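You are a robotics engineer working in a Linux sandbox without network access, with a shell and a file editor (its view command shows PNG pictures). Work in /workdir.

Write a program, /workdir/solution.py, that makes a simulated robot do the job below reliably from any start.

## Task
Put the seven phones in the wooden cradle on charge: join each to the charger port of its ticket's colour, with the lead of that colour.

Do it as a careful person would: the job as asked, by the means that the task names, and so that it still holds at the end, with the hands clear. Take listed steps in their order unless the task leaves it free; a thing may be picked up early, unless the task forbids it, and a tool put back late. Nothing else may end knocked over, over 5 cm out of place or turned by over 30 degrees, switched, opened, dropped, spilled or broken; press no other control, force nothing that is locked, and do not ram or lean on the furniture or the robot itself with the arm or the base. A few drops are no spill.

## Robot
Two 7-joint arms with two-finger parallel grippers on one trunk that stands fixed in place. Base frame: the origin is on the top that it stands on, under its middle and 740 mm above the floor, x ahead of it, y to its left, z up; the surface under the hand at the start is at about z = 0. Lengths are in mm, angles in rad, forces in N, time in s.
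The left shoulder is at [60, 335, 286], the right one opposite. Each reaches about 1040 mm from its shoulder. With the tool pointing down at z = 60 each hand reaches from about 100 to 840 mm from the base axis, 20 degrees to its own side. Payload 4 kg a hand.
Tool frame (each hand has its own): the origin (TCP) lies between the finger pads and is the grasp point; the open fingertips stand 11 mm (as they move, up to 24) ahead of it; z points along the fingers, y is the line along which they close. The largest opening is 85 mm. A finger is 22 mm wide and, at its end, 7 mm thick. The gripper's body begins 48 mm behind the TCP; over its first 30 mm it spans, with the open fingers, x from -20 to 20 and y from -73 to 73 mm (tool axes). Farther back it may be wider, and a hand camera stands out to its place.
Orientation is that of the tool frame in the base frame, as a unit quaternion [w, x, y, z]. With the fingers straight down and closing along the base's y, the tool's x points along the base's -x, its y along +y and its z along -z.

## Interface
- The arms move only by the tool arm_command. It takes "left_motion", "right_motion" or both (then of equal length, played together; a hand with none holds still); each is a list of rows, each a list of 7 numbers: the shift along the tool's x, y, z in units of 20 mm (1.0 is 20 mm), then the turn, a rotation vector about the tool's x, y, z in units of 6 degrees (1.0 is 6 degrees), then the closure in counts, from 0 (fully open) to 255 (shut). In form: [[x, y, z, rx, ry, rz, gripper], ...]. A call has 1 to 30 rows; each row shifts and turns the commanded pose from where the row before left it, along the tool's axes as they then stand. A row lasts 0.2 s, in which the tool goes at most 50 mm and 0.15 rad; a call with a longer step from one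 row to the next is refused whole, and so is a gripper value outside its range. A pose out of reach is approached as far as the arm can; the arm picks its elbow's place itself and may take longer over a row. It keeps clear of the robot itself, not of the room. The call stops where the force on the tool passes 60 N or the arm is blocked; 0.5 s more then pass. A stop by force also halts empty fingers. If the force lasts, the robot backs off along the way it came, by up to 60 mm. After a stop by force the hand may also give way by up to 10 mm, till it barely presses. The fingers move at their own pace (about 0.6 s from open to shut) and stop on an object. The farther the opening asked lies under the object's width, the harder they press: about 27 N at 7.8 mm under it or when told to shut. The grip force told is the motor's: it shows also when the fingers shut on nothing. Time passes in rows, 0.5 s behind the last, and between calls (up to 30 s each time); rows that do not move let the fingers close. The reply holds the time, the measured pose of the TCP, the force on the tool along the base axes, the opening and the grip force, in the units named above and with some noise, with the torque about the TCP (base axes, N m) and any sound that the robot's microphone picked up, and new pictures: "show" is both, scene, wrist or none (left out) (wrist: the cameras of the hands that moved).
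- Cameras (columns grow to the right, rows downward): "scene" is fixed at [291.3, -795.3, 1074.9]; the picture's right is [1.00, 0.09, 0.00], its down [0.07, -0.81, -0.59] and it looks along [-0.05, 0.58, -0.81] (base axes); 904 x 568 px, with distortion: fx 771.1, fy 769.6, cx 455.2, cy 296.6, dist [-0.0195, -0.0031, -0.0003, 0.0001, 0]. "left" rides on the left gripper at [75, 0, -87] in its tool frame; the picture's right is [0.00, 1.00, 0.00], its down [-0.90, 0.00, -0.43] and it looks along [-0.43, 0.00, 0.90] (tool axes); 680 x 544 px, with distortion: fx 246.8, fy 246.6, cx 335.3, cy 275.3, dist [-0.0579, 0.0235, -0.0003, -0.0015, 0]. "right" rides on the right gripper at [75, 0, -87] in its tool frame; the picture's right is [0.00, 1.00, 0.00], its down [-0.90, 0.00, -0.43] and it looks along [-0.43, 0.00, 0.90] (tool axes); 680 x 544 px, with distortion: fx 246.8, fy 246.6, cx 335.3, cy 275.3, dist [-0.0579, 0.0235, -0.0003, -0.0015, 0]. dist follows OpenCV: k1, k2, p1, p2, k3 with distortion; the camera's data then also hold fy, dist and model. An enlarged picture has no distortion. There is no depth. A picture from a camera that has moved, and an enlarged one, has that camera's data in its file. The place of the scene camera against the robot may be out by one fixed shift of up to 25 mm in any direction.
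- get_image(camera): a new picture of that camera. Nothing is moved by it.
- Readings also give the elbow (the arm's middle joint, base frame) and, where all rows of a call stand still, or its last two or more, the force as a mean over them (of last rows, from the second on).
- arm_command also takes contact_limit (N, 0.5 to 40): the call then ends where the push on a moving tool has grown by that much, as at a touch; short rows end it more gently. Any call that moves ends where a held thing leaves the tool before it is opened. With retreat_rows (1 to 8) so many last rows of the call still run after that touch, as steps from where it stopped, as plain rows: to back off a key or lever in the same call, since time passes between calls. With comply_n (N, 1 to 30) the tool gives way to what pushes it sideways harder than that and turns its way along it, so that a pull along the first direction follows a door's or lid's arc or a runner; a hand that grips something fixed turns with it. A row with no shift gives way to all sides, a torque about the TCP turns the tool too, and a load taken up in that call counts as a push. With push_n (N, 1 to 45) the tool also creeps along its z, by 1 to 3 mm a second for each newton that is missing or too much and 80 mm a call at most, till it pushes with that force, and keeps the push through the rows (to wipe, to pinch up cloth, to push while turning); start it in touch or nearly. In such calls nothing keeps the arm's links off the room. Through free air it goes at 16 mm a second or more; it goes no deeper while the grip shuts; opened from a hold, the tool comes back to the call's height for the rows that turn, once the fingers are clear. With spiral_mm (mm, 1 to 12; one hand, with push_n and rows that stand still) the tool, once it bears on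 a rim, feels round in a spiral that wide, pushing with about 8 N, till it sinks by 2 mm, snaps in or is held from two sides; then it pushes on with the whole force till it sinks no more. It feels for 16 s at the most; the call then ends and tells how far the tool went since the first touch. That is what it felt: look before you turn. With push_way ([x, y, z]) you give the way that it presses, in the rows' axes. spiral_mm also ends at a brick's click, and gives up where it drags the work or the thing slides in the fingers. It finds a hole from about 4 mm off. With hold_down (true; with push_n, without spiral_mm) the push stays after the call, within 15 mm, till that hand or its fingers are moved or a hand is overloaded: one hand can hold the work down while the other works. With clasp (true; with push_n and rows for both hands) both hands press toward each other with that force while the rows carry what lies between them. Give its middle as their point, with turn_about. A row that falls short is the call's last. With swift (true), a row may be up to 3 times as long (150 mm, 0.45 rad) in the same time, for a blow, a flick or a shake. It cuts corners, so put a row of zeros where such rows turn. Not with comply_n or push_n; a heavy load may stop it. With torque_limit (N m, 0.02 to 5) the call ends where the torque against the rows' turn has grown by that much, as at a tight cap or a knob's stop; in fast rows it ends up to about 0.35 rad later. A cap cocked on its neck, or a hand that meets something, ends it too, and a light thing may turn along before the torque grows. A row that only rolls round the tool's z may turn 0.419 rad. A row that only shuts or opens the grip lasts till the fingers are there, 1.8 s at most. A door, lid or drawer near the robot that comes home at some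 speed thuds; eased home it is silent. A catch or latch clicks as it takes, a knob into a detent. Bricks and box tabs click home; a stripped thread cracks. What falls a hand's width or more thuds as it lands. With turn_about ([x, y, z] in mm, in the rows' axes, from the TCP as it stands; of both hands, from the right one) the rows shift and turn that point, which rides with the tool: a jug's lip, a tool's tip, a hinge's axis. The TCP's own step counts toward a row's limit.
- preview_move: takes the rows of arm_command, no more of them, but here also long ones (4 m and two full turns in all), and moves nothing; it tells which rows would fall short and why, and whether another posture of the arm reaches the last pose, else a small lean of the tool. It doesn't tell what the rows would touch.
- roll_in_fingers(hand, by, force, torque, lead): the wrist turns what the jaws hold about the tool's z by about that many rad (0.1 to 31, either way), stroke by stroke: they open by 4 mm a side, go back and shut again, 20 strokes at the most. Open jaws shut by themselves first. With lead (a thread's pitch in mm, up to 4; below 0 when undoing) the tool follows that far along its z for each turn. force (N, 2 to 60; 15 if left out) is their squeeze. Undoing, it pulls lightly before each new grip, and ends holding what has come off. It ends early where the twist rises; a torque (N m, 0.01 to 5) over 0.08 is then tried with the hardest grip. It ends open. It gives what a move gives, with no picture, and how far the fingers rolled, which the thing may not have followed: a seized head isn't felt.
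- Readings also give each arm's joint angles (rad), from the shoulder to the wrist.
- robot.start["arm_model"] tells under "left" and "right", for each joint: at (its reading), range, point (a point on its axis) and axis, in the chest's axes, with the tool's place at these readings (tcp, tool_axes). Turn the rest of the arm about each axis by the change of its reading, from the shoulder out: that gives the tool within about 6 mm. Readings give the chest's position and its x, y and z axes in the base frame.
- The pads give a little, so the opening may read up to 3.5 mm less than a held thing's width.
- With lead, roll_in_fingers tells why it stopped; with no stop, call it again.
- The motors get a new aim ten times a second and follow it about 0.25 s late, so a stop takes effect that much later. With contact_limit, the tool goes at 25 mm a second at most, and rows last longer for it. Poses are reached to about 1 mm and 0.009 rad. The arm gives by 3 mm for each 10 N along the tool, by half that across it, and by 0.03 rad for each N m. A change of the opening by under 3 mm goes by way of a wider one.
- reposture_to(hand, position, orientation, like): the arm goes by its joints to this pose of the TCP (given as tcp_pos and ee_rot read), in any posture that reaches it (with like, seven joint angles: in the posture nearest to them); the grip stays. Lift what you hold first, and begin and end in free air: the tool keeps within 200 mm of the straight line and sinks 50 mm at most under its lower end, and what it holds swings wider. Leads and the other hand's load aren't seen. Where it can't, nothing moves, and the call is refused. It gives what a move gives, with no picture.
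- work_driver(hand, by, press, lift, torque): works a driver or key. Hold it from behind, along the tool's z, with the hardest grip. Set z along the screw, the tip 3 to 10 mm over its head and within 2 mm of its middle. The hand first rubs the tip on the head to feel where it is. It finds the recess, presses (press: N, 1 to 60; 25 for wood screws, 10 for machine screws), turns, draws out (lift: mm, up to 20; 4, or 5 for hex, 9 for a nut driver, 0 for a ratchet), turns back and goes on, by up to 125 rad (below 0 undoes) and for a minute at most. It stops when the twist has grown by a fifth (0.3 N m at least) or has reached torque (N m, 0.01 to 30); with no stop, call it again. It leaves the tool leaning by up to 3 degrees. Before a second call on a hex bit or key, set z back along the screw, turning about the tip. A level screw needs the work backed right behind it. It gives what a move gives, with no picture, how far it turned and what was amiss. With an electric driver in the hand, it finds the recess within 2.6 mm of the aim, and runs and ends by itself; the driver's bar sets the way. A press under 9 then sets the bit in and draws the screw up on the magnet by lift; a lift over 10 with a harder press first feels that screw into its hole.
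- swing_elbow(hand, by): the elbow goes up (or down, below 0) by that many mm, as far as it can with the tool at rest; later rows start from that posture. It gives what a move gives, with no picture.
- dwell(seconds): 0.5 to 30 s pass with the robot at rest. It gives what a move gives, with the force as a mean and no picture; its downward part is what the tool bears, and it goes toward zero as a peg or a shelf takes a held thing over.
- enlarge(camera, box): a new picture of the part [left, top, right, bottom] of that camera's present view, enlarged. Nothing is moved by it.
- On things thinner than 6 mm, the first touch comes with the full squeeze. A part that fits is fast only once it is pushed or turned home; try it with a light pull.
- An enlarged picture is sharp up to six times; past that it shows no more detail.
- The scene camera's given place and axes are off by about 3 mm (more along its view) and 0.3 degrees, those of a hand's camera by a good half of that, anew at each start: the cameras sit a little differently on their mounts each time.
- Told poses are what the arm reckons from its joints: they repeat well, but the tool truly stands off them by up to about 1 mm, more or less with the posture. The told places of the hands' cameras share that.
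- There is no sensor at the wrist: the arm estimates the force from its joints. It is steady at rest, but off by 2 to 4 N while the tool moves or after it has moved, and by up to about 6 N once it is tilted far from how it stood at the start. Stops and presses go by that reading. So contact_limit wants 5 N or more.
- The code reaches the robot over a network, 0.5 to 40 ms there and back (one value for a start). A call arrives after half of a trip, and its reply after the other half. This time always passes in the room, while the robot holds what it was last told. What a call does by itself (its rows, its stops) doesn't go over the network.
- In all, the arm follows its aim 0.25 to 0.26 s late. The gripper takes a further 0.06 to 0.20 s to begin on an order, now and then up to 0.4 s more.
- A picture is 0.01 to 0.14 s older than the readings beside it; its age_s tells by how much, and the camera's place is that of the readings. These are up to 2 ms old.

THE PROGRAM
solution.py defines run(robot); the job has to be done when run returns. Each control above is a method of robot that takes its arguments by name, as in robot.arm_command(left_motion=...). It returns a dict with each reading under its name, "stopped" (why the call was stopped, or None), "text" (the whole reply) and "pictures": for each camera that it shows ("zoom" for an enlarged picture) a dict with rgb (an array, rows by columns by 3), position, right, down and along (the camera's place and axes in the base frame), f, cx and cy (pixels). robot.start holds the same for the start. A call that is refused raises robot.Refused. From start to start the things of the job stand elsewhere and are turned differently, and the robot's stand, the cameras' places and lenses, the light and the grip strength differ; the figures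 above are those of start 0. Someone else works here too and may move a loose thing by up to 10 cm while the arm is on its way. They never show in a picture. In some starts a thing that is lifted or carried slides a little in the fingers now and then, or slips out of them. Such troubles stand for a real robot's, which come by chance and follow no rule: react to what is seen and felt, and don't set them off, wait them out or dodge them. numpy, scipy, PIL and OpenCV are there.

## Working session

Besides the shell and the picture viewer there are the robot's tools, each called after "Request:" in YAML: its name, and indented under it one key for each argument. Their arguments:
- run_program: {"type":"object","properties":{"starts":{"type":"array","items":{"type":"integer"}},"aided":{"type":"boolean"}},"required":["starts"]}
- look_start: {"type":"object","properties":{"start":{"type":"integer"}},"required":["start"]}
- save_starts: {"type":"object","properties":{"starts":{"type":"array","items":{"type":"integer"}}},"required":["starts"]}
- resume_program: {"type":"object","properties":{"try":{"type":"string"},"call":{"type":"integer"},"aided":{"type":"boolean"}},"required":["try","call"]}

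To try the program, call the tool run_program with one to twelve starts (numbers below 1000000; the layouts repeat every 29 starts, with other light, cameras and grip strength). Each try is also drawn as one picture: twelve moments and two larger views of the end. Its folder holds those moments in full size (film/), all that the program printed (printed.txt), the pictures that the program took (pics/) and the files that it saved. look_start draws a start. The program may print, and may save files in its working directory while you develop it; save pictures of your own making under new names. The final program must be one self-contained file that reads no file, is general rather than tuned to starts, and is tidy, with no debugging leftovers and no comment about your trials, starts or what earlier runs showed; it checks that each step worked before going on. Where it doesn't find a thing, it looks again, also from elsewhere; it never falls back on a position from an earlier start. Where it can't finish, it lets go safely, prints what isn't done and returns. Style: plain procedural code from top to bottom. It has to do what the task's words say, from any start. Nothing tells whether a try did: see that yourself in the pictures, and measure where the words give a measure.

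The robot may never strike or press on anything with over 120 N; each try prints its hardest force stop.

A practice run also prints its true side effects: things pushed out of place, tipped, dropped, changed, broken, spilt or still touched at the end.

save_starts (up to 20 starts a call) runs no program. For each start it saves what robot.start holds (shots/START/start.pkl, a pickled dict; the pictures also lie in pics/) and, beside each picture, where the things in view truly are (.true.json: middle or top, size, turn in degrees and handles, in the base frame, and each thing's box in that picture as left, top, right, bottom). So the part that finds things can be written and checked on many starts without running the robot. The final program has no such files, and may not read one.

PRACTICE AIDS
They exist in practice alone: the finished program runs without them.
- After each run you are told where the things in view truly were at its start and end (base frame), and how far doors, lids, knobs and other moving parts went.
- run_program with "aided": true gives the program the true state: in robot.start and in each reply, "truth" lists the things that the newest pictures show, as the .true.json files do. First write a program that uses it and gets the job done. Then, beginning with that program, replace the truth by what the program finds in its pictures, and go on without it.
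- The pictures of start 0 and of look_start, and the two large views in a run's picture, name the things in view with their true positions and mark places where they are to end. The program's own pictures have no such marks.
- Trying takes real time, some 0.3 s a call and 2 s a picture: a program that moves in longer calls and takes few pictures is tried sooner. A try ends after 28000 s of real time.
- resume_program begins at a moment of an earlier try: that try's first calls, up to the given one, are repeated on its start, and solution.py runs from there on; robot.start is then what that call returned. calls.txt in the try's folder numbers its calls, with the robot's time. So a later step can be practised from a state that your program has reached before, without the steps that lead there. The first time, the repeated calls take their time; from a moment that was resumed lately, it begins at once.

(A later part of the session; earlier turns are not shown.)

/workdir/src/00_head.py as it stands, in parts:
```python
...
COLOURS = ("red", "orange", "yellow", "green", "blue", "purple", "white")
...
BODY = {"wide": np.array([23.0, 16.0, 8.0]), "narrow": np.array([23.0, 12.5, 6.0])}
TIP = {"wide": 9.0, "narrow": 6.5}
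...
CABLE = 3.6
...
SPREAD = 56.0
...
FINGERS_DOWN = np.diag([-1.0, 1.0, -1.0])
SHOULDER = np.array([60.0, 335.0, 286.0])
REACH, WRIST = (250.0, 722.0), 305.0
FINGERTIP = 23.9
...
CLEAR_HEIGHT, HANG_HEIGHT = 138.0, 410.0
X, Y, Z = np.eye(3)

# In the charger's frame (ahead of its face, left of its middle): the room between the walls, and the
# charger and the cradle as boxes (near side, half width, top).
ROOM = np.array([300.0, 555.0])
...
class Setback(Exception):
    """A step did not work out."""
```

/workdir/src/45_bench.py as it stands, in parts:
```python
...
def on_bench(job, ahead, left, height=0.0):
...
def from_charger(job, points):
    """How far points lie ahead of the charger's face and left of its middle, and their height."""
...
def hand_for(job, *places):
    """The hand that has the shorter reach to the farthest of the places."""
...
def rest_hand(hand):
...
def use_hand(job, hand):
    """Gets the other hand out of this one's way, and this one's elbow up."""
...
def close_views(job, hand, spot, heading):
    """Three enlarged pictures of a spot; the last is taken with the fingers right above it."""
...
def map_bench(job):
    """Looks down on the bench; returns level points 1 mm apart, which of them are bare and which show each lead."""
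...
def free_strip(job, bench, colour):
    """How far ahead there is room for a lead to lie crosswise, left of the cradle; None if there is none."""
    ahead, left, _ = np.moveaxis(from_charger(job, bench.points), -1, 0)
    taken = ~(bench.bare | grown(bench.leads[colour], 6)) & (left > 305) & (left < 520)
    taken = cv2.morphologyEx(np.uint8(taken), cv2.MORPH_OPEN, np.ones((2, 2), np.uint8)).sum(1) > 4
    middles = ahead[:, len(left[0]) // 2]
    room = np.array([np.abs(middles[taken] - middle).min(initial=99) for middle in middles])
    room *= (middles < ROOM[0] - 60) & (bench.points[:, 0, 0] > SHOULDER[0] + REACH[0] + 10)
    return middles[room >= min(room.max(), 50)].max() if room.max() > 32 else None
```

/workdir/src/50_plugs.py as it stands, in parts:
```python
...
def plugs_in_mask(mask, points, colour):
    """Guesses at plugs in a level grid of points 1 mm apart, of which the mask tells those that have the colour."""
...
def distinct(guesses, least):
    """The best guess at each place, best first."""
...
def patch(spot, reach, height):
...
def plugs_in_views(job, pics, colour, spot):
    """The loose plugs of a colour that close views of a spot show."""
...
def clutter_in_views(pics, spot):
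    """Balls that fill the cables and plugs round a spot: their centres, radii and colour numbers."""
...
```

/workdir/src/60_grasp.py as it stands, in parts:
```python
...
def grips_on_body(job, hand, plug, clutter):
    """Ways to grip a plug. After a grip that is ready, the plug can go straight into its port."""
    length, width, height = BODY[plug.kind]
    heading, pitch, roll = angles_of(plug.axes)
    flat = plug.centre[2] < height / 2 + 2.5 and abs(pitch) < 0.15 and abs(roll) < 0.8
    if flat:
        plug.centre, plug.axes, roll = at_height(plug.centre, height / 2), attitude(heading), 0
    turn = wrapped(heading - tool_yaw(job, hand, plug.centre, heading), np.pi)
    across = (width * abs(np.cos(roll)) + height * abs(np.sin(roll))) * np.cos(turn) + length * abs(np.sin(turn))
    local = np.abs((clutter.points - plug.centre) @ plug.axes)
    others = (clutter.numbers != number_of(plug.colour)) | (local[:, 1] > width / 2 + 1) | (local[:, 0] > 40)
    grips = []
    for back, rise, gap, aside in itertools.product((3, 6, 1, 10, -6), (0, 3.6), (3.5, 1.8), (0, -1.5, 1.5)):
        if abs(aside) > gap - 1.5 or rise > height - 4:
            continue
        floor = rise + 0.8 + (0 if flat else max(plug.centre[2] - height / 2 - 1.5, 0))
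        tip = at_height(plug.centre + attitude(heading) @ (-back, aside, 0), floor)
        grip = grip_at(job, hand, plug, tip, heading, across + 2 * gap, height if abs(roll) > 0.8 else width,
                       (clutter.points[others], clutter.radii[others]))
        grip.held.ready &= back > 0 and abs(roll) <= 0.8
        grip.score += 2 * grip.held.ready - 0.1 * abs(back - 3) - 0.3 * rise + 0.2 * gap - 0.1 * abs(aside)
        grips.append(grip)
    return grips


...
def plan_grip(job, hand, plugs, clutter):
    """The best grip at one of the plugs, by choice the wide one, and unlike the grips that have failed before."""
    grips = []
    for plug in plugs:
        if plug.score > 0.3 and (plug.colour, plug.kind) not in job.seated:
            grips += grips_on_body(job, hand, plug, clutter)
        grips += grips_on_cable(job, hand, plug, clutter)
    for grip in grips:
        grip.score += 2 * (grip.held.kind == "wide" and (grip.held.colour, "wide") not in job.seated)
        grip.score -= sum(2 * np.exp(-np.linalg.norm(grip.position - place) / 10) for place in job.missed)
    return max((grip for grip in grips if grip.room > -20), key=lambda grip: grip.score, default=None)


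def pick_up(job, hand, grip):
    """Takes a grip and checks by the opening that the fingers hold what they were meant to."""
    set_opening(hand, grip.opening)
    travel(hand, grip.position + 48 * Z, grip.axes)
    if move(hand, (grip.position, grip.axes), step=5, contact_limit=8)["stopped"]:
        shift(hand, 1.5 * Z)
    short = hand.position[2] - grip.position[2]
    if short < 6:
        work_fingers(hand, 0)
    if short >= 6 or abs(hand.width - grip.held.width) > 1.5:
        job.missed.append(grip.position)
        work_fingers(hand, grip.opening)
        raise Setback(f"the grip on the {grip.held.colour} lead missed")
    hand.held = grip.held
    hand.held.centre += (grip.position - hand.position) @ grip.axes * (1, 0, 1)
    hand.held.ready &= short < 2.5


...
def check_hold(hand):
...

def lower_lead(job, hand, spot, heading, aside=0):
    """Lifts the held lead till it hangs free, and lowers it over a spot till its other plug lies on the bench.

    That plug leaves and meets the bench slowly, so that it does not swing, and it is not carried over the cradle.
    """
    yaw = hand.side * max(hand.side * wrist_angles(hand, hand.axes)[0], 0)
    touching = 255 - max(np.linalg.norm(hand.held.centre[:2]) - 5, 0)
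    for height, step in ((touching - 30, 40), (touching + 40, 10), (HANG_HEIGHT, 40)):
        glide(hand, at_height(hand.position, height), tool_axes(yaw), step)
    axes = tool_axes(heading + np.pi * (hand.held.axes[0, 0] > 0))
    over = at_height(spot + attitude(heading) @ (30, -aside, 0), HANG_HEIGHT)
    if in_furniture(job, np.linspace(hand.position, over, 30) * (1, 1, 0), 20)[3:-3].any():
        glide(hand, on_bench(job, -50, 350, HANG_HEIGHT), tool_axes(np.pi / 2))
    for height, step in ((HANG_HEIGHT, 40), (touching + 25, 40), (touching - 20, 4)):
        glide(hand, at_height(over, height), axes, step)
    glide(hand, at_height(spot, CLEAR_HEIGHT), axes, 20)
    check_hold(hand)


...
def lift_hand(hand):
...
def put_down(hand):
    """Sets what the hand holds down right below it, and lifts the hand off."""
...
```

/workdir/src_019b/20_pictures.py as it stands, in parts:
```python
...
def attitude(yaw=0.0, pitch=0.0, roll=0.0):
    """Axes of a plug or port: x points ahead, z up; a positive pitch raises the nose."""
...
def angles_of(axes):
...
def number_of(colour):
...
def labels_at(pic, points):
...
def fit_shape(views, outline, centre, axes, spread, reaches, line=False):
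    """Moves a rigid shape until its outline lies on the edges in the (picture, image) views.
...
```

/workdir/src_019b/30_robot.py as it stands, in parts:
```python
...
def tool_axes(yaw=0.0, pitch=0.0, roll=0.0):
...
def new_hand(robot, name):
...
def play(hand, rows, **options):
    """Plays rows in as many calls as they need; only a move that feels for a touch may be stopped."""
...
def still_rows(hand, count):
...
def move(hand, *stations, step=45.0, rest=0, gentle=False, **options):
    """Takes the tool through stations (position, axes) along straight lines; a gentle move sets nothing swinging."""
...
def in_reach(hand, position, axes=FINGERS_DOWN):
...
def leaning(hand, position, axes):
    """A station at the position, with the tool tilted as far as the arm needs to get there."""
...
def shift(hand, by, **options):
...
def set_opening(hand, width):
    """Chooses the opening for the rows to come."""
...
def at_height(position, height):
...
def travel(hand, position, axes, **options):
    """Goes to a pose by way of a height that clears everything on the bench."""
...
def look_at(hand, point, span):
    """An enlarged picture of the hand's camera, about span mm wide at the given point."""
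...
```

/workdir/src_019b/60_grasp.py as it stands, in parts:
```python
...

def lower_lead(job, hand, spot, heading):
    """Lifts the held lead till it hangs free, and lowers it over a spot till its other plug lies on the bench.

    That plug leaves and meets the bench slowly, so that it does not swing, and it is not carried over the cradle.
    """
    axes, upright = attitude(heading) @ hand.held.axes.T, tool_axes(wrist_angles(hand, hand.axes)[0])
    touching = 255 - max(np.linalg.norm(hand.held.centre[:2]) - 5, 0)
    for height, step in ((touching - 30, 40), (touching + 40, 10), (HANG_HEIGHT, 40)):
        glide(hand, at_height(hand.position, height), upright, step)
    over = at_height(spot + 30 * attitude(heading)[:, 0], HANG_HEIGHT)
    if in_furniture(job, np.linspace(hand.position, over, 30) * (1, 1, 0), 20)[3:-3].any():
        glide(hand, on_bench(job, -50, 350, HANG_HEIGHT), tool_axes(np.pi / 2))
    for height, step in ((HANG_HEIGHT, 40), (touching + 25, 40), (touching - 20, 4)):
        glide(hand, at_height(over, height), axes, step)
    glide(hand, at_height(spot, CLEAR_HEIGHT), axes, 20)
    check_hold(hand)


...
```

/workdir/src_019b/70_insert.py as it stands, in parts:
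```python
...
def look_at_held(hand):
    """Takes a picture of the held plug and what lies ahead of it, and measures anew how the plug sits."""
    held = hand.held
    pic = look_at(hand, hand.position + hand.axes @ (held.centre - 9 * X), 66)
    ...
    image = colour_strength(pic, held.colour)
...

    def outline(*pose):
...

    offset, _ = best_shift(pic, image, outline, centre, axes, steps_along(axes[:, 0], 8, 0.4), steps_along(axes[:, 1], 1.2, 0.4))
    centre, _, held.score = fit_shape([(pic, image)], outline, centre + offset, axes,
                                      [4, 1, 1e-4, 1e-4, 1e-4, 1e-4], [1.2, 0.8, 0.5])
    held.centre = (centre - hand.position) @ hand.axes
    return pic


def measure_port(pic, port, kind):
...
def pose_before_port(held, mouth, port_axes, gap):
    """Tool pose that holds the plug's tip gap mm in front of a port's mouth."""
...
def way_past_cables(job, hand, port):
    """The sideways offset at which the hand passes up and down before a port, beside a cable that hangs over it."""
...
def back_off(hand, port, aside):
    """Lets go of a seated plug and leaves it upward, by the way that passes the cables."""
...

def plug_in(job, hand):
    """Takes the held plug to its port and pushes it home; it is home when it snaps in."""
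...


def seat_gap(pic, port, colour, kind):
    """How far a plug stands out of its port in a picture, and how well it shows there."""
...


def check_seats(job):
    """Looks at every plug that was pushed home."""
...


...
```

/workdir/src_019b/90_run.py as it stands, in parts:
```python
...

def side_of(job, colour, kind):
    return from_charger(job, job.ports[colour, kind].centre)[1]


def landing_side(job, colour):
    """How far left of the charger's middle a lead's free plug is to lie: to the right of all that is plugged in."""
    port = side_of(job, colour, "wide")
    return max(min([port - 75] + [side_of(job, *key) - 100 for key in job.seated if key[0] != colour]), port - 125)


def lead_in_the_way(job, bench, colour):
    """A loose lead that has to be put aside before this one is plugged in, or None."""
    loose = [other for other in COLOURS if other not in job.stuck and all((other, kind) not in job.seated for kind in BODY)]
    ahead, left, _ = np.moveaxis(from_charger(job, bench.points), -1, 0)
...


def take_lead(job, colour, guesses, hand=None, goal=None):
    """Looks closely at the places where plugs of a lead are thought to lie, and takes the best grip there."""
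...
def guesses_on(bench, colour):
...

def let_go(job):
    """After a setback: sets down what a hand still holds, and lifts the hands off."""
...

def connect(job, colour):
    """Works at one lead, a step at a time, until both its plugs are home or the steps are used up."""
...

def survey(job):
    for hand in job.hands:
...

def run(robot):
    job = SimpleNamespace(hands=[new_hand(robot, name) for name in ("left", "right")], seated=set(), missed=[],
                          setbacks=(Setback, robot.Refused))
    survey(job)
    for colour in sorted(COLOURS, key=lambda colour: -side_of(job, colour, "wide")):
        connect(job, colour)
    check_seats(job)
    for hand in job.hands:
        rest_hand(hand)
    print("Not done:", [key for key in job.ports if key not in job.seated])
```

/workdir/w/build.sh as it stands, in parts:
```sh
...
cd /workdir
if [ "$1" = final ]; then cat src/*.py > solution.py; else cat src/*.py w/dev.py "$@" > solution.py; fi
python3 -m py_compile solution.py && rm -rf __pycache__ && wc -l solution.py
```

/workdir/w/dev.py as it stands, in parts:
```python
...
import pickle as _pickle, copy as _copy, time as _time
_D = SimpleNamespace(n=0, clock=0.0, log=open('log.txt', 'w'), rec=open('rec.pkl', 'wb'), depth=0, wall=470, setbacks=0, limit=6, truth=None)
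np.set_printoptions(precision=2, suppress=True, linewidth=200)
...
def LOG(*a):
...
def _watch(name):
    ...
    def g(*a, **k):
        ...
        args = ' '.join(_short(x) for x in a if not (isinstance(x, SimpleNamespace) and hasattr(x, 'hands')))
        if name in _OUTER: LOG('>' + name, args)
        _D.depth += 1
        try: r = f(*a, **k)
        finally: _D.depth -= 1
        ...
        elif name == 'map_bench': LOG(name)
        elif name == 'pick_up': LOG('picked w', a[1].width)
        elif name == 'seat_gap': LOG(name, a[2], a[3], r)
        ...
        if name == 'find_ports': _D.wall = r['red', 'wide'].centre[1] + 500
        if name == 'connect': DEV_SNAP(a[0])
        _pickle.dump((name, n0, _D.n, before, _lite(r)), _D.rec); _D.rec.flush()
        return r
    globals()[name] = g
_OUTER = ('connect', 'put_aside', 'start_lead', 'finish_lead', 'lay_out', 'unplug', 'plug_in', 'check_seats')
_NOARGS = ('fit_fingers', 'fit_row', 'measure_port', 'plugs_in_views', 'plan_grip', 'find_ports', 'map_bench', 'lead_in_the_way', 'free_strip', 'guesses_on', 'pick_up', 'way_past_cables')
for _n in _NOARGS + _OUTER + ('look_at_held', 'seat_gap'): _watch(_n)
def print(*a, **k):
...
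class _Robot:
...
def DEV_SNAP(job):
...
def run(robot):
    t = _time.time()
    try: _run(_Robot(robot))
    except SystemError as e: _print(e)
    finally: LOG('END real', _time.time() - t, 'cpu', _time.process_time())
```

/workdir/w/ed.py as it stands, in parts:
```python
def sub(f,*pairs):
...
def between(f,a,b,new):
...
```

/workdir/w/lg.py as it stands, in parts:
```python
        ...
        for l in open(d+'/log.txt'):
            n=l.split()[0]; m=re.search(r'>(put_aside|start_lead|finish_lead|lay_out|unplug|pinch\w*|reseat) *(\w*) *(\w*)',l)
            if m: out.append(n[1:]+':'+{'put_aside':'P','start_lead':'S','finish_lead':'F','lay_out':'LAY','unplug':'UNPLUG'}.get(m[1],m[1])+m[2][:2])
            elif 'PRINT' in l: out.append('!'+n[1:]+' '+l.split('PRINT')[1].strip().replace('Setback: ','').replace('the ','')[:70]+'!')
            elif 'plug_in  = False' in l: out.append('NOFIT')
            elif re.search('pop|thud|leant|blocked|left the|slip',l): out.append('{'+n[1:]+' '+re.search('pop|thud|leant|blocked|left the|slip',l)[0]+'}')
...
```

View /workdir/w/m.png

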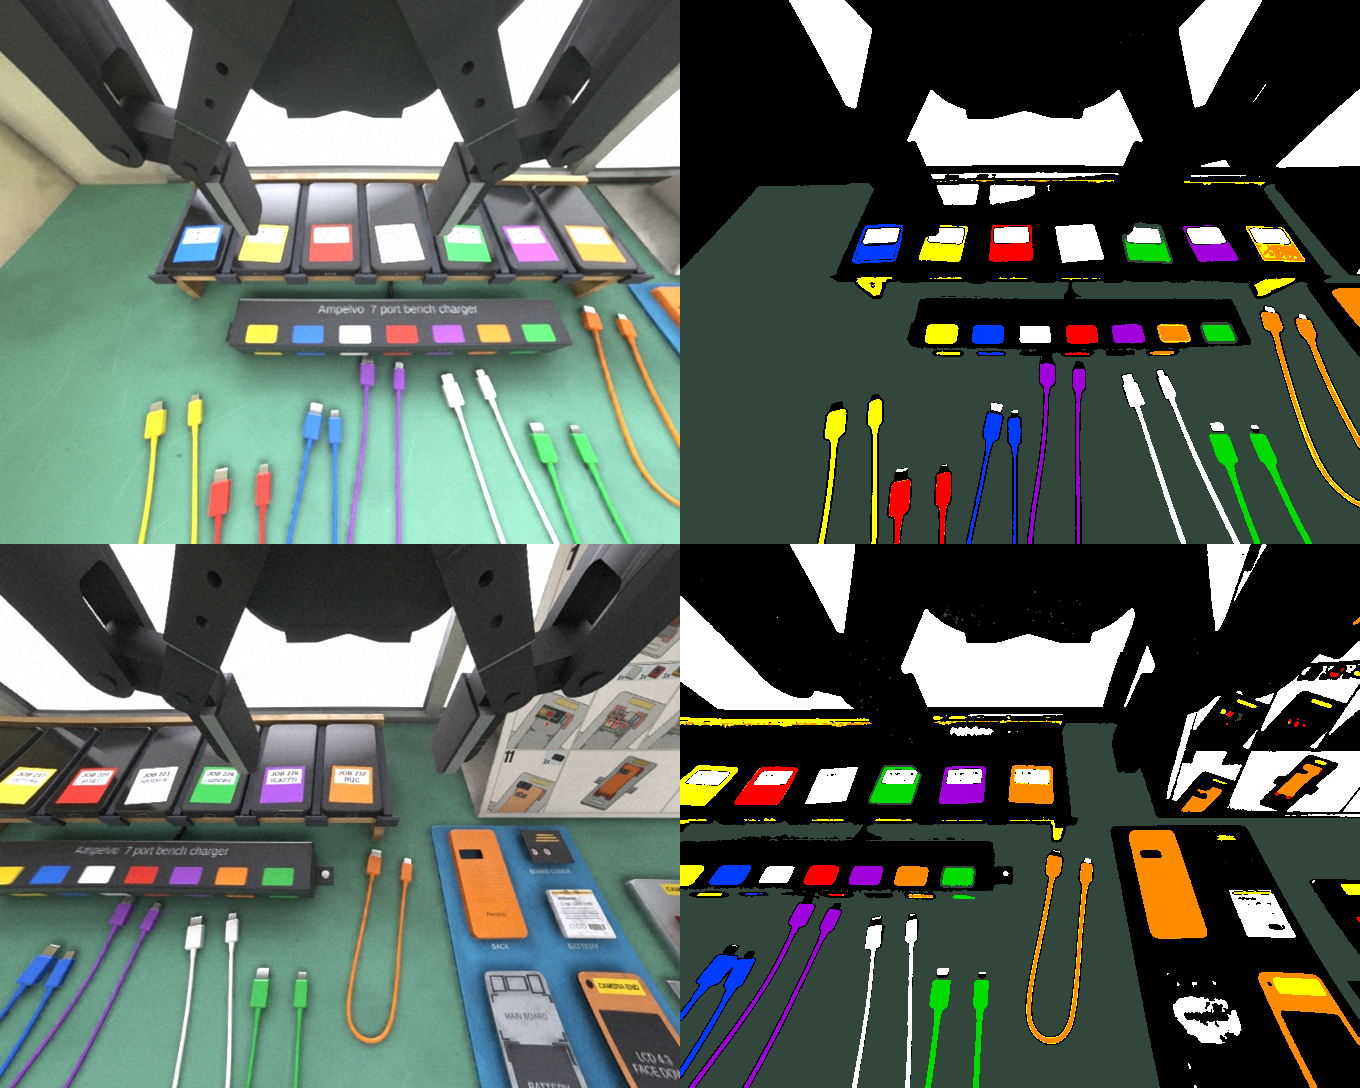

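```bash
cd /workdir/w; python - <<'E'
from ed import *
sub('src/45_bench.py','''    room *= (middles < ROOM[0] - 60) & (bench.points[:, 0, 0] > SHOULDER[0] + REACH[0] + 10)
    return middles[room >= min(room.max(), 50)].max() if room.max() > 32 else None
''','''    room *= [middle < ROOM[0] - 64 and in_reach(job.hands[0], on_bench(job, middle - 36, 470, FINGERTIP)) for middle in middles]
    return middles[room >= min(room.max(), 50)].max() if room.max() > 32 else None
''')
sub('src/60_grasp.py','''        grip.score += 2 * grip.held.ready - 0.1 * abs(back - 3) - 0.3 * rise + 0.2 * gap - 0.1 * abs(aside)
''','''        grip.score += 2 * grip.held.ready - 4 * on_edge - 0.1 * abs(back - 3) - 0.3 * rise + 0.2 * gap - 0.1 * abs(aside)
''','''    flat = plug.centre[2] < height / 2 + 2.5 and abs(pitch) < 0.15 and abs(roll) < 0.8
''','''    on_edge = abs(roll) > 0.8
    flat = plug.centre[2] < height / 2 + 2.5 and abs(pitch) < 0.15 and not on_edge
''','height if abs(roll) > 0.8 else width','height if on_edge else width','back > 0 and abs(roll) <= 0.8','back > 0 and not on_edge',
'''        grip.score += 2 * (grip.held.kind == "wide" and (grip.held.colour, "wide") not in job.seated)
''','''        grip.score += 2 * (grip.held.kind == "wide" and (grip.held.colour, "wide") not in job.seated)
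        grip.score += 6 * (job.leads[grip.held.colour].twisted and grip.held.width == CABLE)
''','''def pick_up(job, hand, grip):
    """Takes a grip and checks by the opening that the fingers hold what they were meant to."""
    set_opening(hand, grip.opening)
    travel(hand, grip.position + 48 * Z, grip.axes)
''','''def take_grip(job, hand, grip):
    """Comes down to a grip and checks by the opening that the fingers hold what they were meant to."""
''','''def lower_lead(job, hand, spot, heading, aside=0):''','''def lower_lead(job, hand, spot, heading):''',
'''    That plug leaves and meets the bench slowly, so that it does not swing, and it is not carried over the cradle.
    """
''','''    That plug leaves and meets the bench slowly, so that it does not swing, and it is not carried over the cradle.
    A pinched cable rolls in the fingers, so such a lead is laid over sideways; that also turns it right side up.
    """
    aside = (hand.held.width == CABLE) * (70 if hand.held.kind == "wide" else -85)
''')
sub('src/70_insert.py','''    centre, _, held.score = fit_shape([(pic, image)], outline, centre + offset, axes,
                                      [4, 1, 1e-4, 1e-4, 1e-4, 1e-4], [1.2, 0.8, 0.5])
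    held.centre = (centre - hand.position) @ hand.axes
''','''    centre, _, held.score = fit_shape([(pic, image)], outline, centre + offset, axes,
                                      [4, 1, 1e-4, 1e-4, 1e-4, 1e-4], [1.2, 0.8, 0.5])
    if held.score > 0.2:
        held.centre = (centre - hand.position) @ hand.axes
''')
between('src/70_insert.py','def plug_in','def seat_gap','''def push_home(hand, port):
    """Pushes the held plug on from just before its port, feeling round if it meets the rim; it is home when it snaps in."""
    ahead = port.axes[:, 0]
    if "snap" in shift(hand, (TIP[hand.held.kind] + 12.5) * ahead, step=2.5, contact_limit=16)["text"]:
        return True
    check_hold(hand)
    reply = play(hand, still_rows(hand, 2), push_n=16, spiral_mm=4, push_way=(ahead @ hand.axes).tolist())
    return "snap" in reply["text"]


def plug_in(job, hand):
    """Takes the held plug to its port and pushes it home; tells whether that worked."""
    held = hand.held
    port = job.ports[held.colour, held.kind]
    ahead = port.axes[:, 0]
    position, axes = pose_before_port(held, port.centre, port.axes, 8)
    lift_hand(hand)
    move(hand, (at_height(position, CLEAR_HEIGHT), axes), step=24, rest=1)
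    aside = way_past_cables(job, hand, port)
    beside = position - 8 * ahead + aside
    move(hand, (at_height(beside, CLEAR_HEIGHT), axes), (beside, axes), (position, axes), step=24, rest=2)
    for lift in (0.3, 2.5, -2):
        check_hold(hand)
        mouth, _, share = measure_port(look_at_held(hand), port, held.kind)
        move(hand, pose_before_port(held, (mouth if share > 0.3 else port.centre) + lift * Z, port.axes, 6), step=10, rest=1)
        start = hand.position
        if push_home(hand, port):
            job.seated.add((held.colour, held.kind))
            shift(hand, -4 * ahead)
            back_off(hand, port, aside)
            return True
        move(hand, (hand.position - 14 * ahead, hand.axes), (start - 2 * ahead, axes), step=10, rest=1)
    move(hand, (beside, axes), (at_height(beside, CLEAR_HEIGHT), axes), step=24)
    return False


def unplug(job, colour, kind):
    """Pulls a plug out of its port and returns the hand that holds it."""
    port = job.ports[colour, kind]
    hand = hand_for(job, port.centre)
    length, width, height = BODY[kind]
    held = SimpleNamespace(colour=colour, kind=kind, ready=True, width=width,
                           centre=np.array([-4, 0, FINGERTIP - height / 2 - 0.8]), axes=FINGERS_DOWN)
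    position, axes = pose_before_port(held, port.centre, port.axes, -TIP[kind])
    use_hand(job, hand)
    set_opening(hand, width + 8)
    travel(hand, at_height(position, CLEAR_HEIGHT), axes, rest=1)
    aside, above = 1.2 * way_past_cables(job, hand, port), position + 12 * Z
    move(hand, (at_height(above + aside, CLEAR_HEIGHT), axes), (above + aside, axes), (above, axes), step=12)
    job.seated.discard((colour, kind))
    take_grip(job, hand, SimpleNamespace(position=position, axes=axes, opening=width + 8, held=held))
    shift(hand, -25 * port.axes[:, 0], step=5)
    shift(hand, aside, step=12)
    hand.heard_pop = False
    return hand


''')
between('src/70_insert.py','def check_seats',None,'''def looks_seated(job, colour, kind):
    """Whether a plug shows all the way in its port, seen from one place or another."""
    port = job.ports[colour, kind]
    hand = hand_for(job, port.centre)
    use_hand(job, hand)
    set_opening(hand, 85)
    for side in (0, 35, -35):
        travel(hand, *leaning(hand, at_height(port.centre + (25, side, 0), CLEAR_HEIGHT + 10), tool_axes()), rest=1)
        gap, share = seat_gap(look_at(hand, port.centre - 12 * X, 70), port, colour, kind)
        if share > 0.3 and gap < 2.5:
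            return True
    return False
''')
between('src/90_run.py','def side_of','def landing_side','''def side_of(job, colour, kind):
    return from_charger(job, job.ports[colour, kind].centre)[1]


def loose_ends(job, colour):
    return [kind for kind in BODY if (colour, kind) not in job.seated]


''')
sub('src/90_run.py','''other not in job.stuck and all((other, kind) not in job.seated for kind in BODY)]''','''len(loose_ends(job, other)) == 2 and job.leads[other].put_aside < 3]''')
between('src/90_run.py','def take_lead','def let_go','''def guesses_on(bench, colour, kind="wide"):
    guesses = distinct(plugs_in_mask(bench.leads[colour], bench.points, colour), 0.5)
    return sorted(guesses, key=lambda guess: -guess.score - 0.15 * (guess.kind == kind))


def take_lead(job, colour, guesses, hand=None, goal=None):
    """Looks closely at the places where plugs of a lead are thought to lie, and takes the best grip there."""
    taker, best, looked = None, None, []
    for guess in guesses[:4]:
        if any(np.linalg.norm(guess.centre - spot) < 45 for spot in looked):
            continue
        looked.append(guess.centre)
        looker = hand or hand_for(job, guess.centre, goal)
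        use_hand(job, looker)
        pics = close_views(job, looker, guess.centre, angles_of(guess.axes)[0])
        grip = plan_grip(job, looker, plugs_in_views(job, pics, colour, guess.centre), clutter_in_views(pics, guess.centre))
        if grip and (best is None or grip.score > best.score):
            taker, best = looker, grip
        if best and best.room > 0 and best.held.kind == loose_ends(job, colour)[0]:
            break
    if best is None:
        raise Setback(f"no plug of the {colour} lead was found that can be gripped")
    if taker is not looker:
        use_hand(job, taker)
    set_opening(taker, best.opening)
    travel(taker, best.position + 48 * Z, best.axes)
    take_grip(job, taker, best)
    shift(taker, 12 * Z, step=6)
    job.leads[colour].twisted &= best.held.width != CABLE
    return taker


def lay_aside(job, hand, ahead):
    """Lays the held lead crosswise on the free bench to the left of the cradle."""
    way = 1 if hand.held.axes[0, 0] < 0 else -1
    end = 1 if hand.held.kind == "wide" else -1
    spread = SPREAD + 24 * (hand.held.width == CABLE)
    spot = on_bench(job, min(ahead - way * end * spread / 2, ROOM[0] - 80), 405 + way * (75 - abs(hand.held.centre[0])))
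    lower_lead(job, hand, spot, way * np.pi / 2 + 0.1 * end)
    put_down(hand)


def lay_out(job, hand, ahead):
    """Lays the held lead where its wide plug can be gripped well: aside if that suits, or else beside its port."""
    if hand.side > 0 and ahead is not None and hand.held.axes[0, 0] < 0:
        lay_aside(job, hand, ahead)
    else:
        side = landing_side(job, hand.held.colour) + 25 - SPREAD * (hand.held.kind == "narrow")
        lower_lead(job, hand, on_bench(job, -50 - abs(hand.held.centre[0]), side), 0)
        put_down(hand)


def plug_lies_near(hand, spot):
    """Whether the free plug of the held lead lies near a spot and points ahead."""
    points = patch(spot, 70, 3)
    mask = labels_at(look_at(hand, spot, 190), points) == number_of(hand.held.colour)
    return any(guess.score > 0.6 and np.linalg.norm(guess.centre - spot) < 40 and guess.axes[0, 0] > 0.3
               for guess in plugs_in_mask(mask, points, hand.held.colour))


def start_lead(job, bench, colour):
    """Takes a lead up; if it is held well by its wide plug, lays the rest down beside the port and plugs that in."""
    lead, landing = job.leads[colour], landing_side(job, colour)
    lane = on_bench(job, -60, landing + SPREAD)
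    hand = take_lead(job, colour, guesses_on(bench, colour), goal=lane)
    if hand.held.ready and hand.held.kind == "wide":
        lower_lead(job, hand, lane, 0)
        lead.twisted = lead.lowered < 2 and not plug_lies_near(hand, on_bench(job, -70, landing, 3))
        lead.lowered += 1
        if not lead.twisted and plug_in(job, hand):
            return
    lay_out(job, hand, free_strip(job, bench, colour))


def finish_lead(job, colour, kind, search):
    """Plugs in the end of a lead that is still loose, or lays it where it can be gripped better."""
    landing = SimpleNamespace(centre=on_bench(job, -55, landing_side(job, colour), 3), axes=attitude(-0.4))
    guesses = guesses_on(map_bench(job), colour, kind) if search else [landing]
    hand = take_lead(job, colour, guesses, goal=job.ports[colour, kind].centre)
    if not (hand.held.ready and plug_in(job, hand)):
        spot = landing.centre - abs(hand.held.centre[0]) * landing.axes[:, 0]
        travel(hand, *leaning(hand, at_height(spot, CLEAR_HEIGHT), landing.axes @ hand.held.axes.T))
        put_down(hand)


def work_on(job, colour):
    """Takes the next step with a lead."""
    lead, loose = job.leads[colour], loose_ends(job, colour)
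    lead.steps += 1
    if len(loose) == 2:
        lead.tries, bench = 0, map_bench(job)
        blocker = lead_in_the_way(job, bench, colour)
        ahead = free_strip(job, bench, blocker) if blocker else None
        if ahead is None:
            start_lead(job, bench, colour)
        else:
            job.leads[blocker].put_aside += 1
            lay_aside(job, take_lead(job, blocker, guesses_on(bench, blocker), hand=job.hands[0]), ahead)
    elif lead.tries < 4:
        lead.tries += 1
        finish_lead(job, colour, loose[0], search=lead.tries > 1)
    else:
        ahead = free_strip(job, map_bench(job), colour)
        lay_out(job, unplug(job, colour, next(kind for kind in BODY if kind not in loose)), ahead)


def check_seat(job, colour, kind):
    """Looks at a plug that was pushed home; if it seems not to be, feels for it and plugs it in anew."""
    if not looks_seated(job, colour, kind):
        job.leads[colour].tries = 1
        hand = unplug(job, colour, kind)
        if not plug_in(job, hand):
            raise Setback(f"the {kind} plug of the {colour} lead does not go home")


''')
between('src/90_run.py','def connect','def survey','''def attempt(job, step, *details):
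    try:
        step(job, *details)
    except job.setbacks as setback:
        print("Setback:", setback)
        let_go(job)


''')
between('src/90_run.py','def run(',None,'''def run(robot):
    job = SimpleNamespace(hands=[new_hand(robot, name) for name in ("left", "right")], charger=None, seated=set(),
                          missed=[], setbacks=(Setback, robot.Refused),
                          leads={colour: SimpleNamespace(steps=0, tries=0, lowered=0, put_aside=0, twisted=False)
                                 for colour in COLOURS})
    for _ in range(3):
        if job.charger is None:
            attempt(job, survey)
    order = sorted(COLOURS, key=lambda colour: -side_of(job, colour, "wide")) if job.charger else []
    while waiting := [colour for colour in order if loose_ends(job, colour) and job.leads[colour].steps < STEPS]:
        attempt(job, work_on, waiting[0])
        if any(hand.heard_pop for hand in job.hands) or len(job.seated) == len(job.ports):
            for hand in job.hands:
                hand.heard_pop = False
            for colour, kind in sorted(job.seated, key=lambda key: -side_of(job, *key)):
                attempt(job, check_seat, colour, kind)
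    for hand in job.hands:
        attempt(job, lambda _: rest_hand(hand))
    for colour in COLOURS:
        for kind in loose_ends(job, colour):
            print(f"Not done: the {kind} plug of the {colour} lead is not in its port.")
''')
sub('src/00_head.py','''X, Y, Z = np.eye(3)
''','''X, Y, Z = np.eye(3)
# So many steps are spent on one lead at the most.
STEPS = 24
''')
sub('w/dev.py',"elif name == 'pick_up': LOG('picked w', a[1].width)","elif name == 'take_grip': LOG('picked w', a[1].width)",
"        if name == 'connect': DEV_SNAP(a[0])\n","",
"        if name in _OUTER: LOG('>' + name, args)\n","""        if name in _OUTER: LOG('>' + name, args)
        if name == 'work_on' and a[0].leads[a[1]].steps >= _D.steps: raise SystemError('too many steps')
""",
"_OUTER = ('connect', 'put_aside', 'start_lead', 'finish_lead', 'lay_out', 'unplug', 'plug_in', 'check_seats')","_OUTER = ('work_on', 'lay_aside', 'start_lead', 'finish_lead', 'lay_out', 'unplug', 'plug_in')",
"'guesses_on', 'pick_up', 'way_past_cables')","'guesses_on', 'take_grip', 'way_past_cables', 'plug_lies_near')",
"setbacks=0, limit=6,","setbacks=0, limit=6, steps=11,",
"""    try: _run(_Robot(robot))
""","""    try: _run(_Robot(robot)); robot.enlarge(camera='scene', box=[400, 60, 760, 400])
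""")
sub('w/lg.py',"put_aside|start_lead","lay_aside|start_lead","'put_aside':'P'","'lay_aside':'P'","""            elif 'plug_in  = False' in l""","""            elif 'lead_in_the_way' in l and 'None' not in l: out.append('['+l.split()[-1][:2]+']')
            elif 'plug_lies_near  = False' in l: out.append('TWIST')
            elif 'picked w' in l and float(l.split()[-1])<10: out.append('pinch')
            elif 'spiral' in l or 'felt' in l: out.append('spiral')
            elif 'plug_in  = False' in l""")
E
cat > e21.py <<'E'
def _run(robot):
    job = SimpleNamespace(hands=[new_hand(robot, name) for name in ("left", "right")], charger=None, seated=set(), missed=[], setbacks=(Setback, robot.Refused),
        leads={colour: SimpleNamespace(steps=0, tries=0, lowered=0, put_aside=0, twisted=False) for colour in COLOURS})
    survey(job)
    while 'wide' in loose_ends(job, 'yellow'): attempt(job, work_on, 'yellow')
    attempt(job, work_on, 'yellow')
    for kind in ('narrow', 'wide'):
        port = job.ports['yellow', kind]; ahead = port.axes[:, 0]
        LOG('SEATED?', kind, looks_seated(job, 'yellow', kind))
        hand = unplug(job, 'yellow', kind); held = hand.held
        position, axes = pose_before_port(held, port.centre, port.axes, 8)
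        for dy, dz, pitch, gap in ((0, 3, 0, 6), (3, 0, 0, 6), (-2.5, -2.5, 0, 6), (0, 0, 0.15, 6), (0, 0, -0.15, 6), (0, 0, 0, 14)):
            move(hand, (position, axes), step=10, rest=2)
            mouth, _, share = measure_port(look_at_held(hand), port, kind)
            move(hand, pose_before_port(held, mouth + dz * Z + dy * Y, port.axes @ attitude(pitch=pitch), gap), step=10, rest=1)
            t = _D.clock; ok = push_home(hand, port)
            LOG('TRIAL', kind, (dy, dz, pitch, gap), ok, 'dt', _D.clock - t, hand.position - mouth, hand.force)
            shift(hand, -26 * ahead, step=5)
        LOG('REPLUG', plug_in(job, hand))
        LOG('SEATED?', kind, looks_seated(job, 'yellow', kind))
E
./build.sh w/e21.py
```

```text
1389 solution.py
```

Request:
run_program:
  starts: [3,13]

```text
start 3: the program ran to its end; ended at 400 s after 241 calls; force stops 0; side effects: none; picture: runs/021_start3/film.png
truly, at the start (base frame, mm): blue charging lead middle [217.0, 124.0, 2.0]; blue wide plug middle [315.0, 125.0, 4.0], turned -101.0 degrees; blue narrow plug middle [306.0, 86.0, 4.0], turned -101.0 degrees; yellow charging lead middle [255.0, 251.0, 2.0]; yellow wide plug middle [348.0, 281.0, 4.0], turned -84.0 degrees; yellow narrow plug middle [351.0, 241.0, 4.0], turned -84.0 degrees; red charging lead middle [234.0, 190.0, 2.0]; red wide plug middle [331.0, 201.0, 4.0], turned -95.0 degrees; red narrow plug middle [326.0, 161.0, 4.0], turned -95.0 degrees; white charging lead middle [255.0, -62.0, 2.0]; white wide plug middle [346.0, -27.0, 4.0], turned -81.0 degrees; white narrow plug middle [351.0, -67.0, 4.0], turned -81.0 degrees; green charging lead middle [250.0, -120.0, 2.0]; green wide plug middle [347.0, -102.0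, 4.0], turned -90.0 degrees; green narrow plug middle [343.0, -142.0, 4.0], turned -92.0 degrees; purple charging lead middle [250.0, 30.0, 2.0]
truly, at the end (base frame, mm): blue charging lead middle [538.0, 409.0, 2.0]; blue wide plug middle [517.0, 510.0, 4.0], turned -1.0 degrees; blue narrow plug middle [584.0, 496.0, 4.0], turned -12.0 degrees; yellow charging lead middle [347.0, 166.0, 36.0]; yellow wide plug middle [388.0, 180.0, 27.0], turned -90.0 degrees; yellow narrow plug middle [456.0, 184.0, 72.0], turned -95.0 degrees; red charging lead middle [629.0, 411.0, 2.0]; red wide plug middle [607.0, 509.0, 4.0], turned 1.0 degrees; red narrow plug middle [646.0, 503.0, 4.0], turned 5.0 degrees; white charging lead middle [255.0, -62.0, 2.0]; white wide plug middle [346.0, -27.0, 4.0], turned -81.0 degrees; white narrow plug middle [351.0, -67.0, 4.0], turned -81.0 degrees; green charging lead middle [250.0, -120.0, 2.0]; green wide plug middle [347.0, -102.0, 4.0], turned -90.0 degrees; green narrow plug middle [343.0, -142.0, 4.0], turned -92.0 degrees; purple charging lead middle [250.0, 30.0, 2.0]

start 13: the program ran to its end; ended at 414 s after 244 calls; force stops 0; side effects: none; picture: runs/021_start13/film.png
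truly, at the start (base frame, mm): blue charging lead middle [200.0, 156.0, 2.0]; blue wide plug middle [295.0, 176.0, 4.0], turned -90.0 degrees; blue narrow plug middle [294.0, 136.0, 4.0], turned -90.0 degrees; yellow charging lead middle [241.0, 400.0, 2.0]; yellow wide plug middle [330.0, 359.0, 4.0], turned -127.0 degrees; yellow narrow plug middle [305.0, 327.0, 4.0], turned -127.0 degrees; red charging lead middle [206.0, 254.0, 2.0]; red wide plug middle [303.0, 261.0, 4.0], turned -97.0 degrees; red narrow plug middle [297.0, 222.0, 4.0], turned -97.0 degrees; white charging lead middle [224.0, 7.0, 2.0]; white wide plug middle [321.0, 20.0, 4.0], turned -94.0 degrees; white narrow plug middle [316.0, -20.0, 4.0], turned -94.0 degrees; green charging lead middle [202.0, -82.0, 2.0]; green wide plug middle [296.0, -53.0, 4.0], turned -85.0 degrees; green narrow plug middle [298.0, -93.0, 4.0], turned -85.0 degrees; purple charging lead middle [199.0, 73.0, 2.0]
truly, at the end (base frame, mm): blue charging lead middle [482.0, 459.0, 2.0]; blue wide plug middle [463.0, 560.0, 4.0], turned -2.0 degrees; blue narrow plug middle [522.0, 547.0, 4.0], turned -9.0 degrees; yellow charging lead middle [298.0, 217.0, 35.0]; yellow wide plug middle [339.0, 230.0, 26.0], turned -90.0 degrees; yellow narrow plug middle [406.0, 236.0, 72.0], turned -101.0 degrees; red charging lead middle [578.0, 466.0, 2.0]; red wide plug middle [554.0, 562.0, 4.0], turned 3.0 degrees; red narrow plug middle [585.0, 559.0, 4.0], turned 11.0 degrees; white charging lead middle [224.0, 7.0, 2.0]; white wide plug middle [321.0, 20.0, 4.0], turned -94.0 degrees; white narrow plug middle [316.0, -20.0, 4.0], turned -94.0 degrees; green charging lead middle [202.0, -82.0, 2.0]; green wide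 plug middle [296.0, -53.0, 4.0], turned -85.0 degrees; green narrow plug middle [298.0, -93.0, 4.0], turned -85.0 degrees; purple charging lead middle [199.0, 73.0, 2.0]
```

```bash
cd /workdir; python w/lg.py 021;  python w/lg.py 021_start3 125 250 | grep -v "held <\|port = \|way_past" | cut -c1-260; grep -E "TRIAL|REPLUG|SEATED|seat_gap" runs/021_start13/log.txt | sed 's/  */ /g'
```

```text
start13 [re] 35:Ple [bl] 63:Ple 81:Sye 111:Fye 135:UNPLUGye {140 pop} {146 pop} {152 pop} {163 pop} {168 pop} {174 pop} 188:UNPLUGye {194 pop} {200 pop} {206 pop} {212 pop} {217 pop} {222 pop} {228 pop} #243 t414  END real 446.52 cpu 16.01

start3 [re] 35:Ple [bl] 62:Ple 79:Sye 107:Fye 131:UNPLUGye {136 pop} {142 pop} {148 pop} {154 pop} {159 pop} {164 pop} {170 pop} 184:UNPLUGye {190 pop} {196 pop} {202 pop} {208 pop} {214 pop} {220 pop} {226 pop} #240 t399  END real 441.73 cpu 16.09

#125 move left [457.4 182.1 93.9] F [-10.8 0.2 2.5] w 12.4 heard: snap
#129 plug_in = True
#131 seat_gap yellow narrow (-0.74, 0.92)
#131 SEATED? narrow True
#131 >unplug yellow narrow
#134 move left [454.5 182.6 92.9] F [0.6 -0.7 1.3] w 20.80
#135 picked w 12.40
#136 move left [429.4 182.8 92.5] F [0.8 -0.7 0.7] w 12.4 heard: pop
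#137 unplug = left
#141 move left [455. 183.1 94.2] F [-8.5 -1.6 -1.5] w 12.4 heard: snap
#141 TRIAL narrow (0, 3, 0, 6) True dt 2.2 [-15.1 0.1 21.7] [-8.5 -1.6 -1.5]
#142 move left [435.1 183.1 95.3] F [0.8 -1.1 -0.1] w 12.4 heard: pop
#146 move left [448.4 185.5 92.] F [-1.5 -0.6 0.7] w 12.4 STOP limit
#147 move left [455.5 182.6 92.8] F [-1.5 -0.2 0.3] w 12.4 the left tool went since the first touch: [6.9, -3.0, 0.6] | heard: snap | STOP it sank and bears again, or is held from two sides
#147 TRIAL narrow (3, 0, 0, 6) True dt 8.9 [-14.8 -0.2 20.3] [-1.5 -0.2 0.3]
#148 move left [429.7 182.7 92.6] F [1.2 -0.4 1.2] w 12.4 heard: pop
#152 move left [448.7 180.8 89.8] F [-1. -1.5 -0.2] w 12.4 STOP limit
#153 move left [455.8 181.3 92.9] F [-0.9 0.3 -0.7] w 12.4 the left tool went since the first touch: [7.0, 0.9, 3.2] | heard: snap | STOP it sank and bears again, or is held from two sides
#153 TRIAL narrow (-2.50, -2.50, 0, 6) True dt 8.2 [-14.1 -1.8 20.4] [-0.9 0.3 -0.7]
#154 move left [429.7 181.8 93.4] F [1.6 -0.2 0.7] w 12.4 heard: pop
#158 move left [451.8 182.9 89.2] F [-10.5 -2.4 5.5] w 12.4 heard: snap
#158 TRIAL narrow (0, 0, 0.15, 6) True dt 2.1 [-18.4 0.3 16.7] [-10.5 -2.4 5.5]
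#159 move left [431. 182.9 88.9] F [1.8 0.2 -0.5] w 12.4 heard: pop
#163 move left [458. 182.9 95.2] F [-9.3 0.7 -0.4] w 12.4 heard: snap
#163 TRIAL narrow (0, 0, -0.15, 6) True dt 2.2 [-12.0 0.3 22.7] [-9.3 0.7 -0.4]
#164 move left [437.6 183.1 96.7] F [0.6 -0.4 1.] w 12.4 heard: pop
#168 move left [449.9 183.2 92.3] F [-6. -1. 4.] w 12.40
#169 move left [455.4 181.4 92.9] F [0. 0.5 0.7] w 12.4 the left tool went since the first touch: [5.6, -1.8, 0.6] | heard: snap | STOP it sank and bears again, or is held from two sides
#169 TRIAL narrow (0, 0, 0, 14) True dt 9.5 [-14.5 -1.3 20.4] [0. 0.5 0.7]
#170 move left [429.4 181.4 93.1] F [1. 0.4 1.1] w 12.4 heard: pop
#176 move left [454.9 182.8 92.6] F [-8.1 0.2 1.2] w 12.4 heard: snap
#180 plug_in = True
#180 REPLUG True
#182 seat_gap yellow narrow (-0.49, 0.97)
#182 SEATED? narrow True
#184 seat_gap yellow wide (0.60, 0.61)
#184 SEATED? wide True
#184 >unplug yellow wide
#188 move left [386. 181.2 44.8] F [0.1 -1.8 3.1] w 23.50
#189 picked w 15.90
#190 move left [361.1 180.3 45.3] F [1.8 -0.2 0.9] w 15.9 heard: pop
#191 unplug = left
#195 move left [386.1 180.9 45.9] F [-11. -1.2 1.] w 15.9 heard: snap
#195 TRIAL wide (0, 3, 0, 6) True dt 2.3 [-14.0 0.6 19.9] [-11. -1.2 1.]
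#196 move left [366.7 180.6 47.5] F [2.6 -0.9 -0.9] w 15.9 heard: pop
#200 move left [377. 184.4 44.1] F [-1.3 -0.2 0.] w 15.9 STOP limit
#201 move left [386.8 181.7 46.9] F [0.1 -0.9 1.] w 15.9 the left tool went since the first touch: [9.8, -3.1, 2.5] | heard: snap | STOP it sank and bears again, or is held from two sides
#201 TRIAL wide (3, 0, 0, 6) True dt 14.2 [-13.1 1.2 20.9] [0.1 -0.9 1.]
#202 move left [361.4 182.2 47.2] F [0.1 -0.7 0.8] w 15.9 heard: pop
#206 move left [377.4 178.5 40.8] F [-1. 0.1 1.1] w 15.9 STOP limit
#207 move left [386.9 179.3 46.2] F [-0.7 -1.7 0.] w 15.9 the left tool went since the first touch: [9.5, 1.0, 5.1] | heard: snap | STOP it sank and bears again, or is held from two sides
#207 TRIAL wide (-2.50, -2.50, 0, 6) True dt 10.7 [-13.0 -1.3 20.2] [-0.7 -1.7 0.]
#208 move left [361.3 178.9 46.3] F [1.9 -1.4 0.4] w 15.9 heard: pop
#212 move left [374.5 181.3 39.2] F [-1.1 0.7 0.] w 15.9 STOP limit
#213 move left [383.9 180.4 42.9] F [-2. -0.6 1.2] w 15.9 the left tool went since the first touch: [8.9, -0.9, 3.9] | heard: snap | STOP it sank and bears again, or is held from two sides
#213 TRIAL wide (0, 0, 0.15, 6) True dt 6.4 [-16.3 -0.2 16.9] [-2. -0.6 1.2]
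#214 move left [357.9 180.3 42.6] F [1.8 -0.3 1.8] w 15.9 heard: pop
#218 move left [385.2 180.9 48.6] F [-1.6 0.3 0.9] w 15.9 STOP limit
#219 move left [389.6 180.5 48.8] F [-1.2 -0.2 -0.7] w 15.9 the left tool went since the first touch: [4.3, -0.5, 0.2] | heard: snap | STOP it sank and bears again, or is held from two sides
#219 TRIAL wide (0, 0, -0.15, 6) True dt 10.0 [-10.8 0.0 22.8] [-1.2 -0.2 -0.7]
#220 move left [364. 180.8 49.] F [3. 0.1 1.1] w 15.9 heard: pop
#224 move left [380.5 180.8 45.3] F [-7. 0.4 3.6] w 15.90
#225 move left [386.6 181.3 45.8] F [-1.8 0. -0.2] w 15.9 the left tool went since the first touch: [6.2, 0.4, 0.4] | heard: snap | STOP it sank and bears again, or is held from two sides
#225 TRIAL wide (0, 0, 0, 14) True dt 5.4 [-13.6 0.9 19.8] [-1.8 0. -0.2]
#226 move left [361.1 181.3 46.1] F [1.9 0.7 0.2] w 15.9 heard: pop
#233 move left [376.6 181.4 44.8] F [0.1 -1.4 0.8] w 15.9 STOP limit
#234 move left [386.2 181. 48.] F [-1. -0.2 -0.4] w 15.9 the left tool went since the first touch: [9.3, -0.2, 3.1] | heard: snap | STOP it sank and bears again, or is held from two sides
#238 plug_in = True
#238 REPLUG True
#240 seat_gap yellow wide (0.48, 0.86)
#240 SEATED? wide True
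#240 END real 441.7 cpu 16.09
#135 t243 seat_gap yellow narrow (-0.88, 0.92)
#135 t243 SEATED? narrow True
#145 t255 TRIAL narrow (0, 3, 0, 6) True dt 2.10 [-15.71 0.53 20.5 ] [-10.4 0.3 -1. ]
#151 t268 TRIAL narrow (3, 0, 0, 6) True dt 9.00 [-14.82 -0.05 19.9 ] [-2.1 1.9 1.2]
#157 t286 TRIAL narrow (-2.50, -2.50, 0, 6) False dt 14.50 [-22.14 7.03 19.2 ] [-9.2 1.4 -0.2]
#162 t293 TRIAL narrow (0, 0, 0.15, 6) True dt 2.30 [-20.26 0.15 16. ] [0.7 1.7 2.7]
#167 t299 TRIAL narrow (0, 0, -0.15, 6) True dt 2.10 [-12.99 0.22 23.3 ] [-9.6 0. -0.3]
#173 t308 TRIAL narrow (0, 0, 0, 14) True dt 4.90 [-14.61 0.8 20.2 ] [-2.4 -1.5 1. ]
#184 t322 REPLUG True
#186 t323 seat_gap yellow narrow (-0.93, 0.92)
#186 t323 SEATED? narrow True
#188 t324 seat_gap yellow wide (-0.84, 0.58)
#188 t324 SEATED? wide True
#199 t339 TRIAL wide (0, 3, 0, 6) True dt 2.30 [-16.02 0.4 20.7 ] [-12.6 -1.8 -4.1]
#205 t352 TRIAL wide (3, 0, 0, 6) True dt 8.90 [-15.23 0.48 20.4 ] [-3.9 0.2 -0.8]
#211 t363 TRIAL wide (-2.50, -2.50, 0, 6) True dt 7.30 [-16.1 0.24 19.7 ] [-2.2 0.7 0.6]
#216 t372 TRIAL wide (0, 0, 0.15, 6) True dt 2.30 [-19.28 0.43 16.2 ] [-13.7 0.4 4.6]
#221 t378 TRIAL wide (0, 0, -0.15, 6) True dt 2.30 [-13.24 0.49 23.3 ] [-13.6 0.5 1. ]
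#227 t392 TRIAL wide (0, 0, 0, 14) True dt 9.50 [-15.57 0.05 20.5 ] [-3.5 1.8 1.7]
#239 t407 REPLUG True
#243 t414 seat_gap yellow wide (-0.66, 0.63)
#243 t414 SEATED? wide True
```

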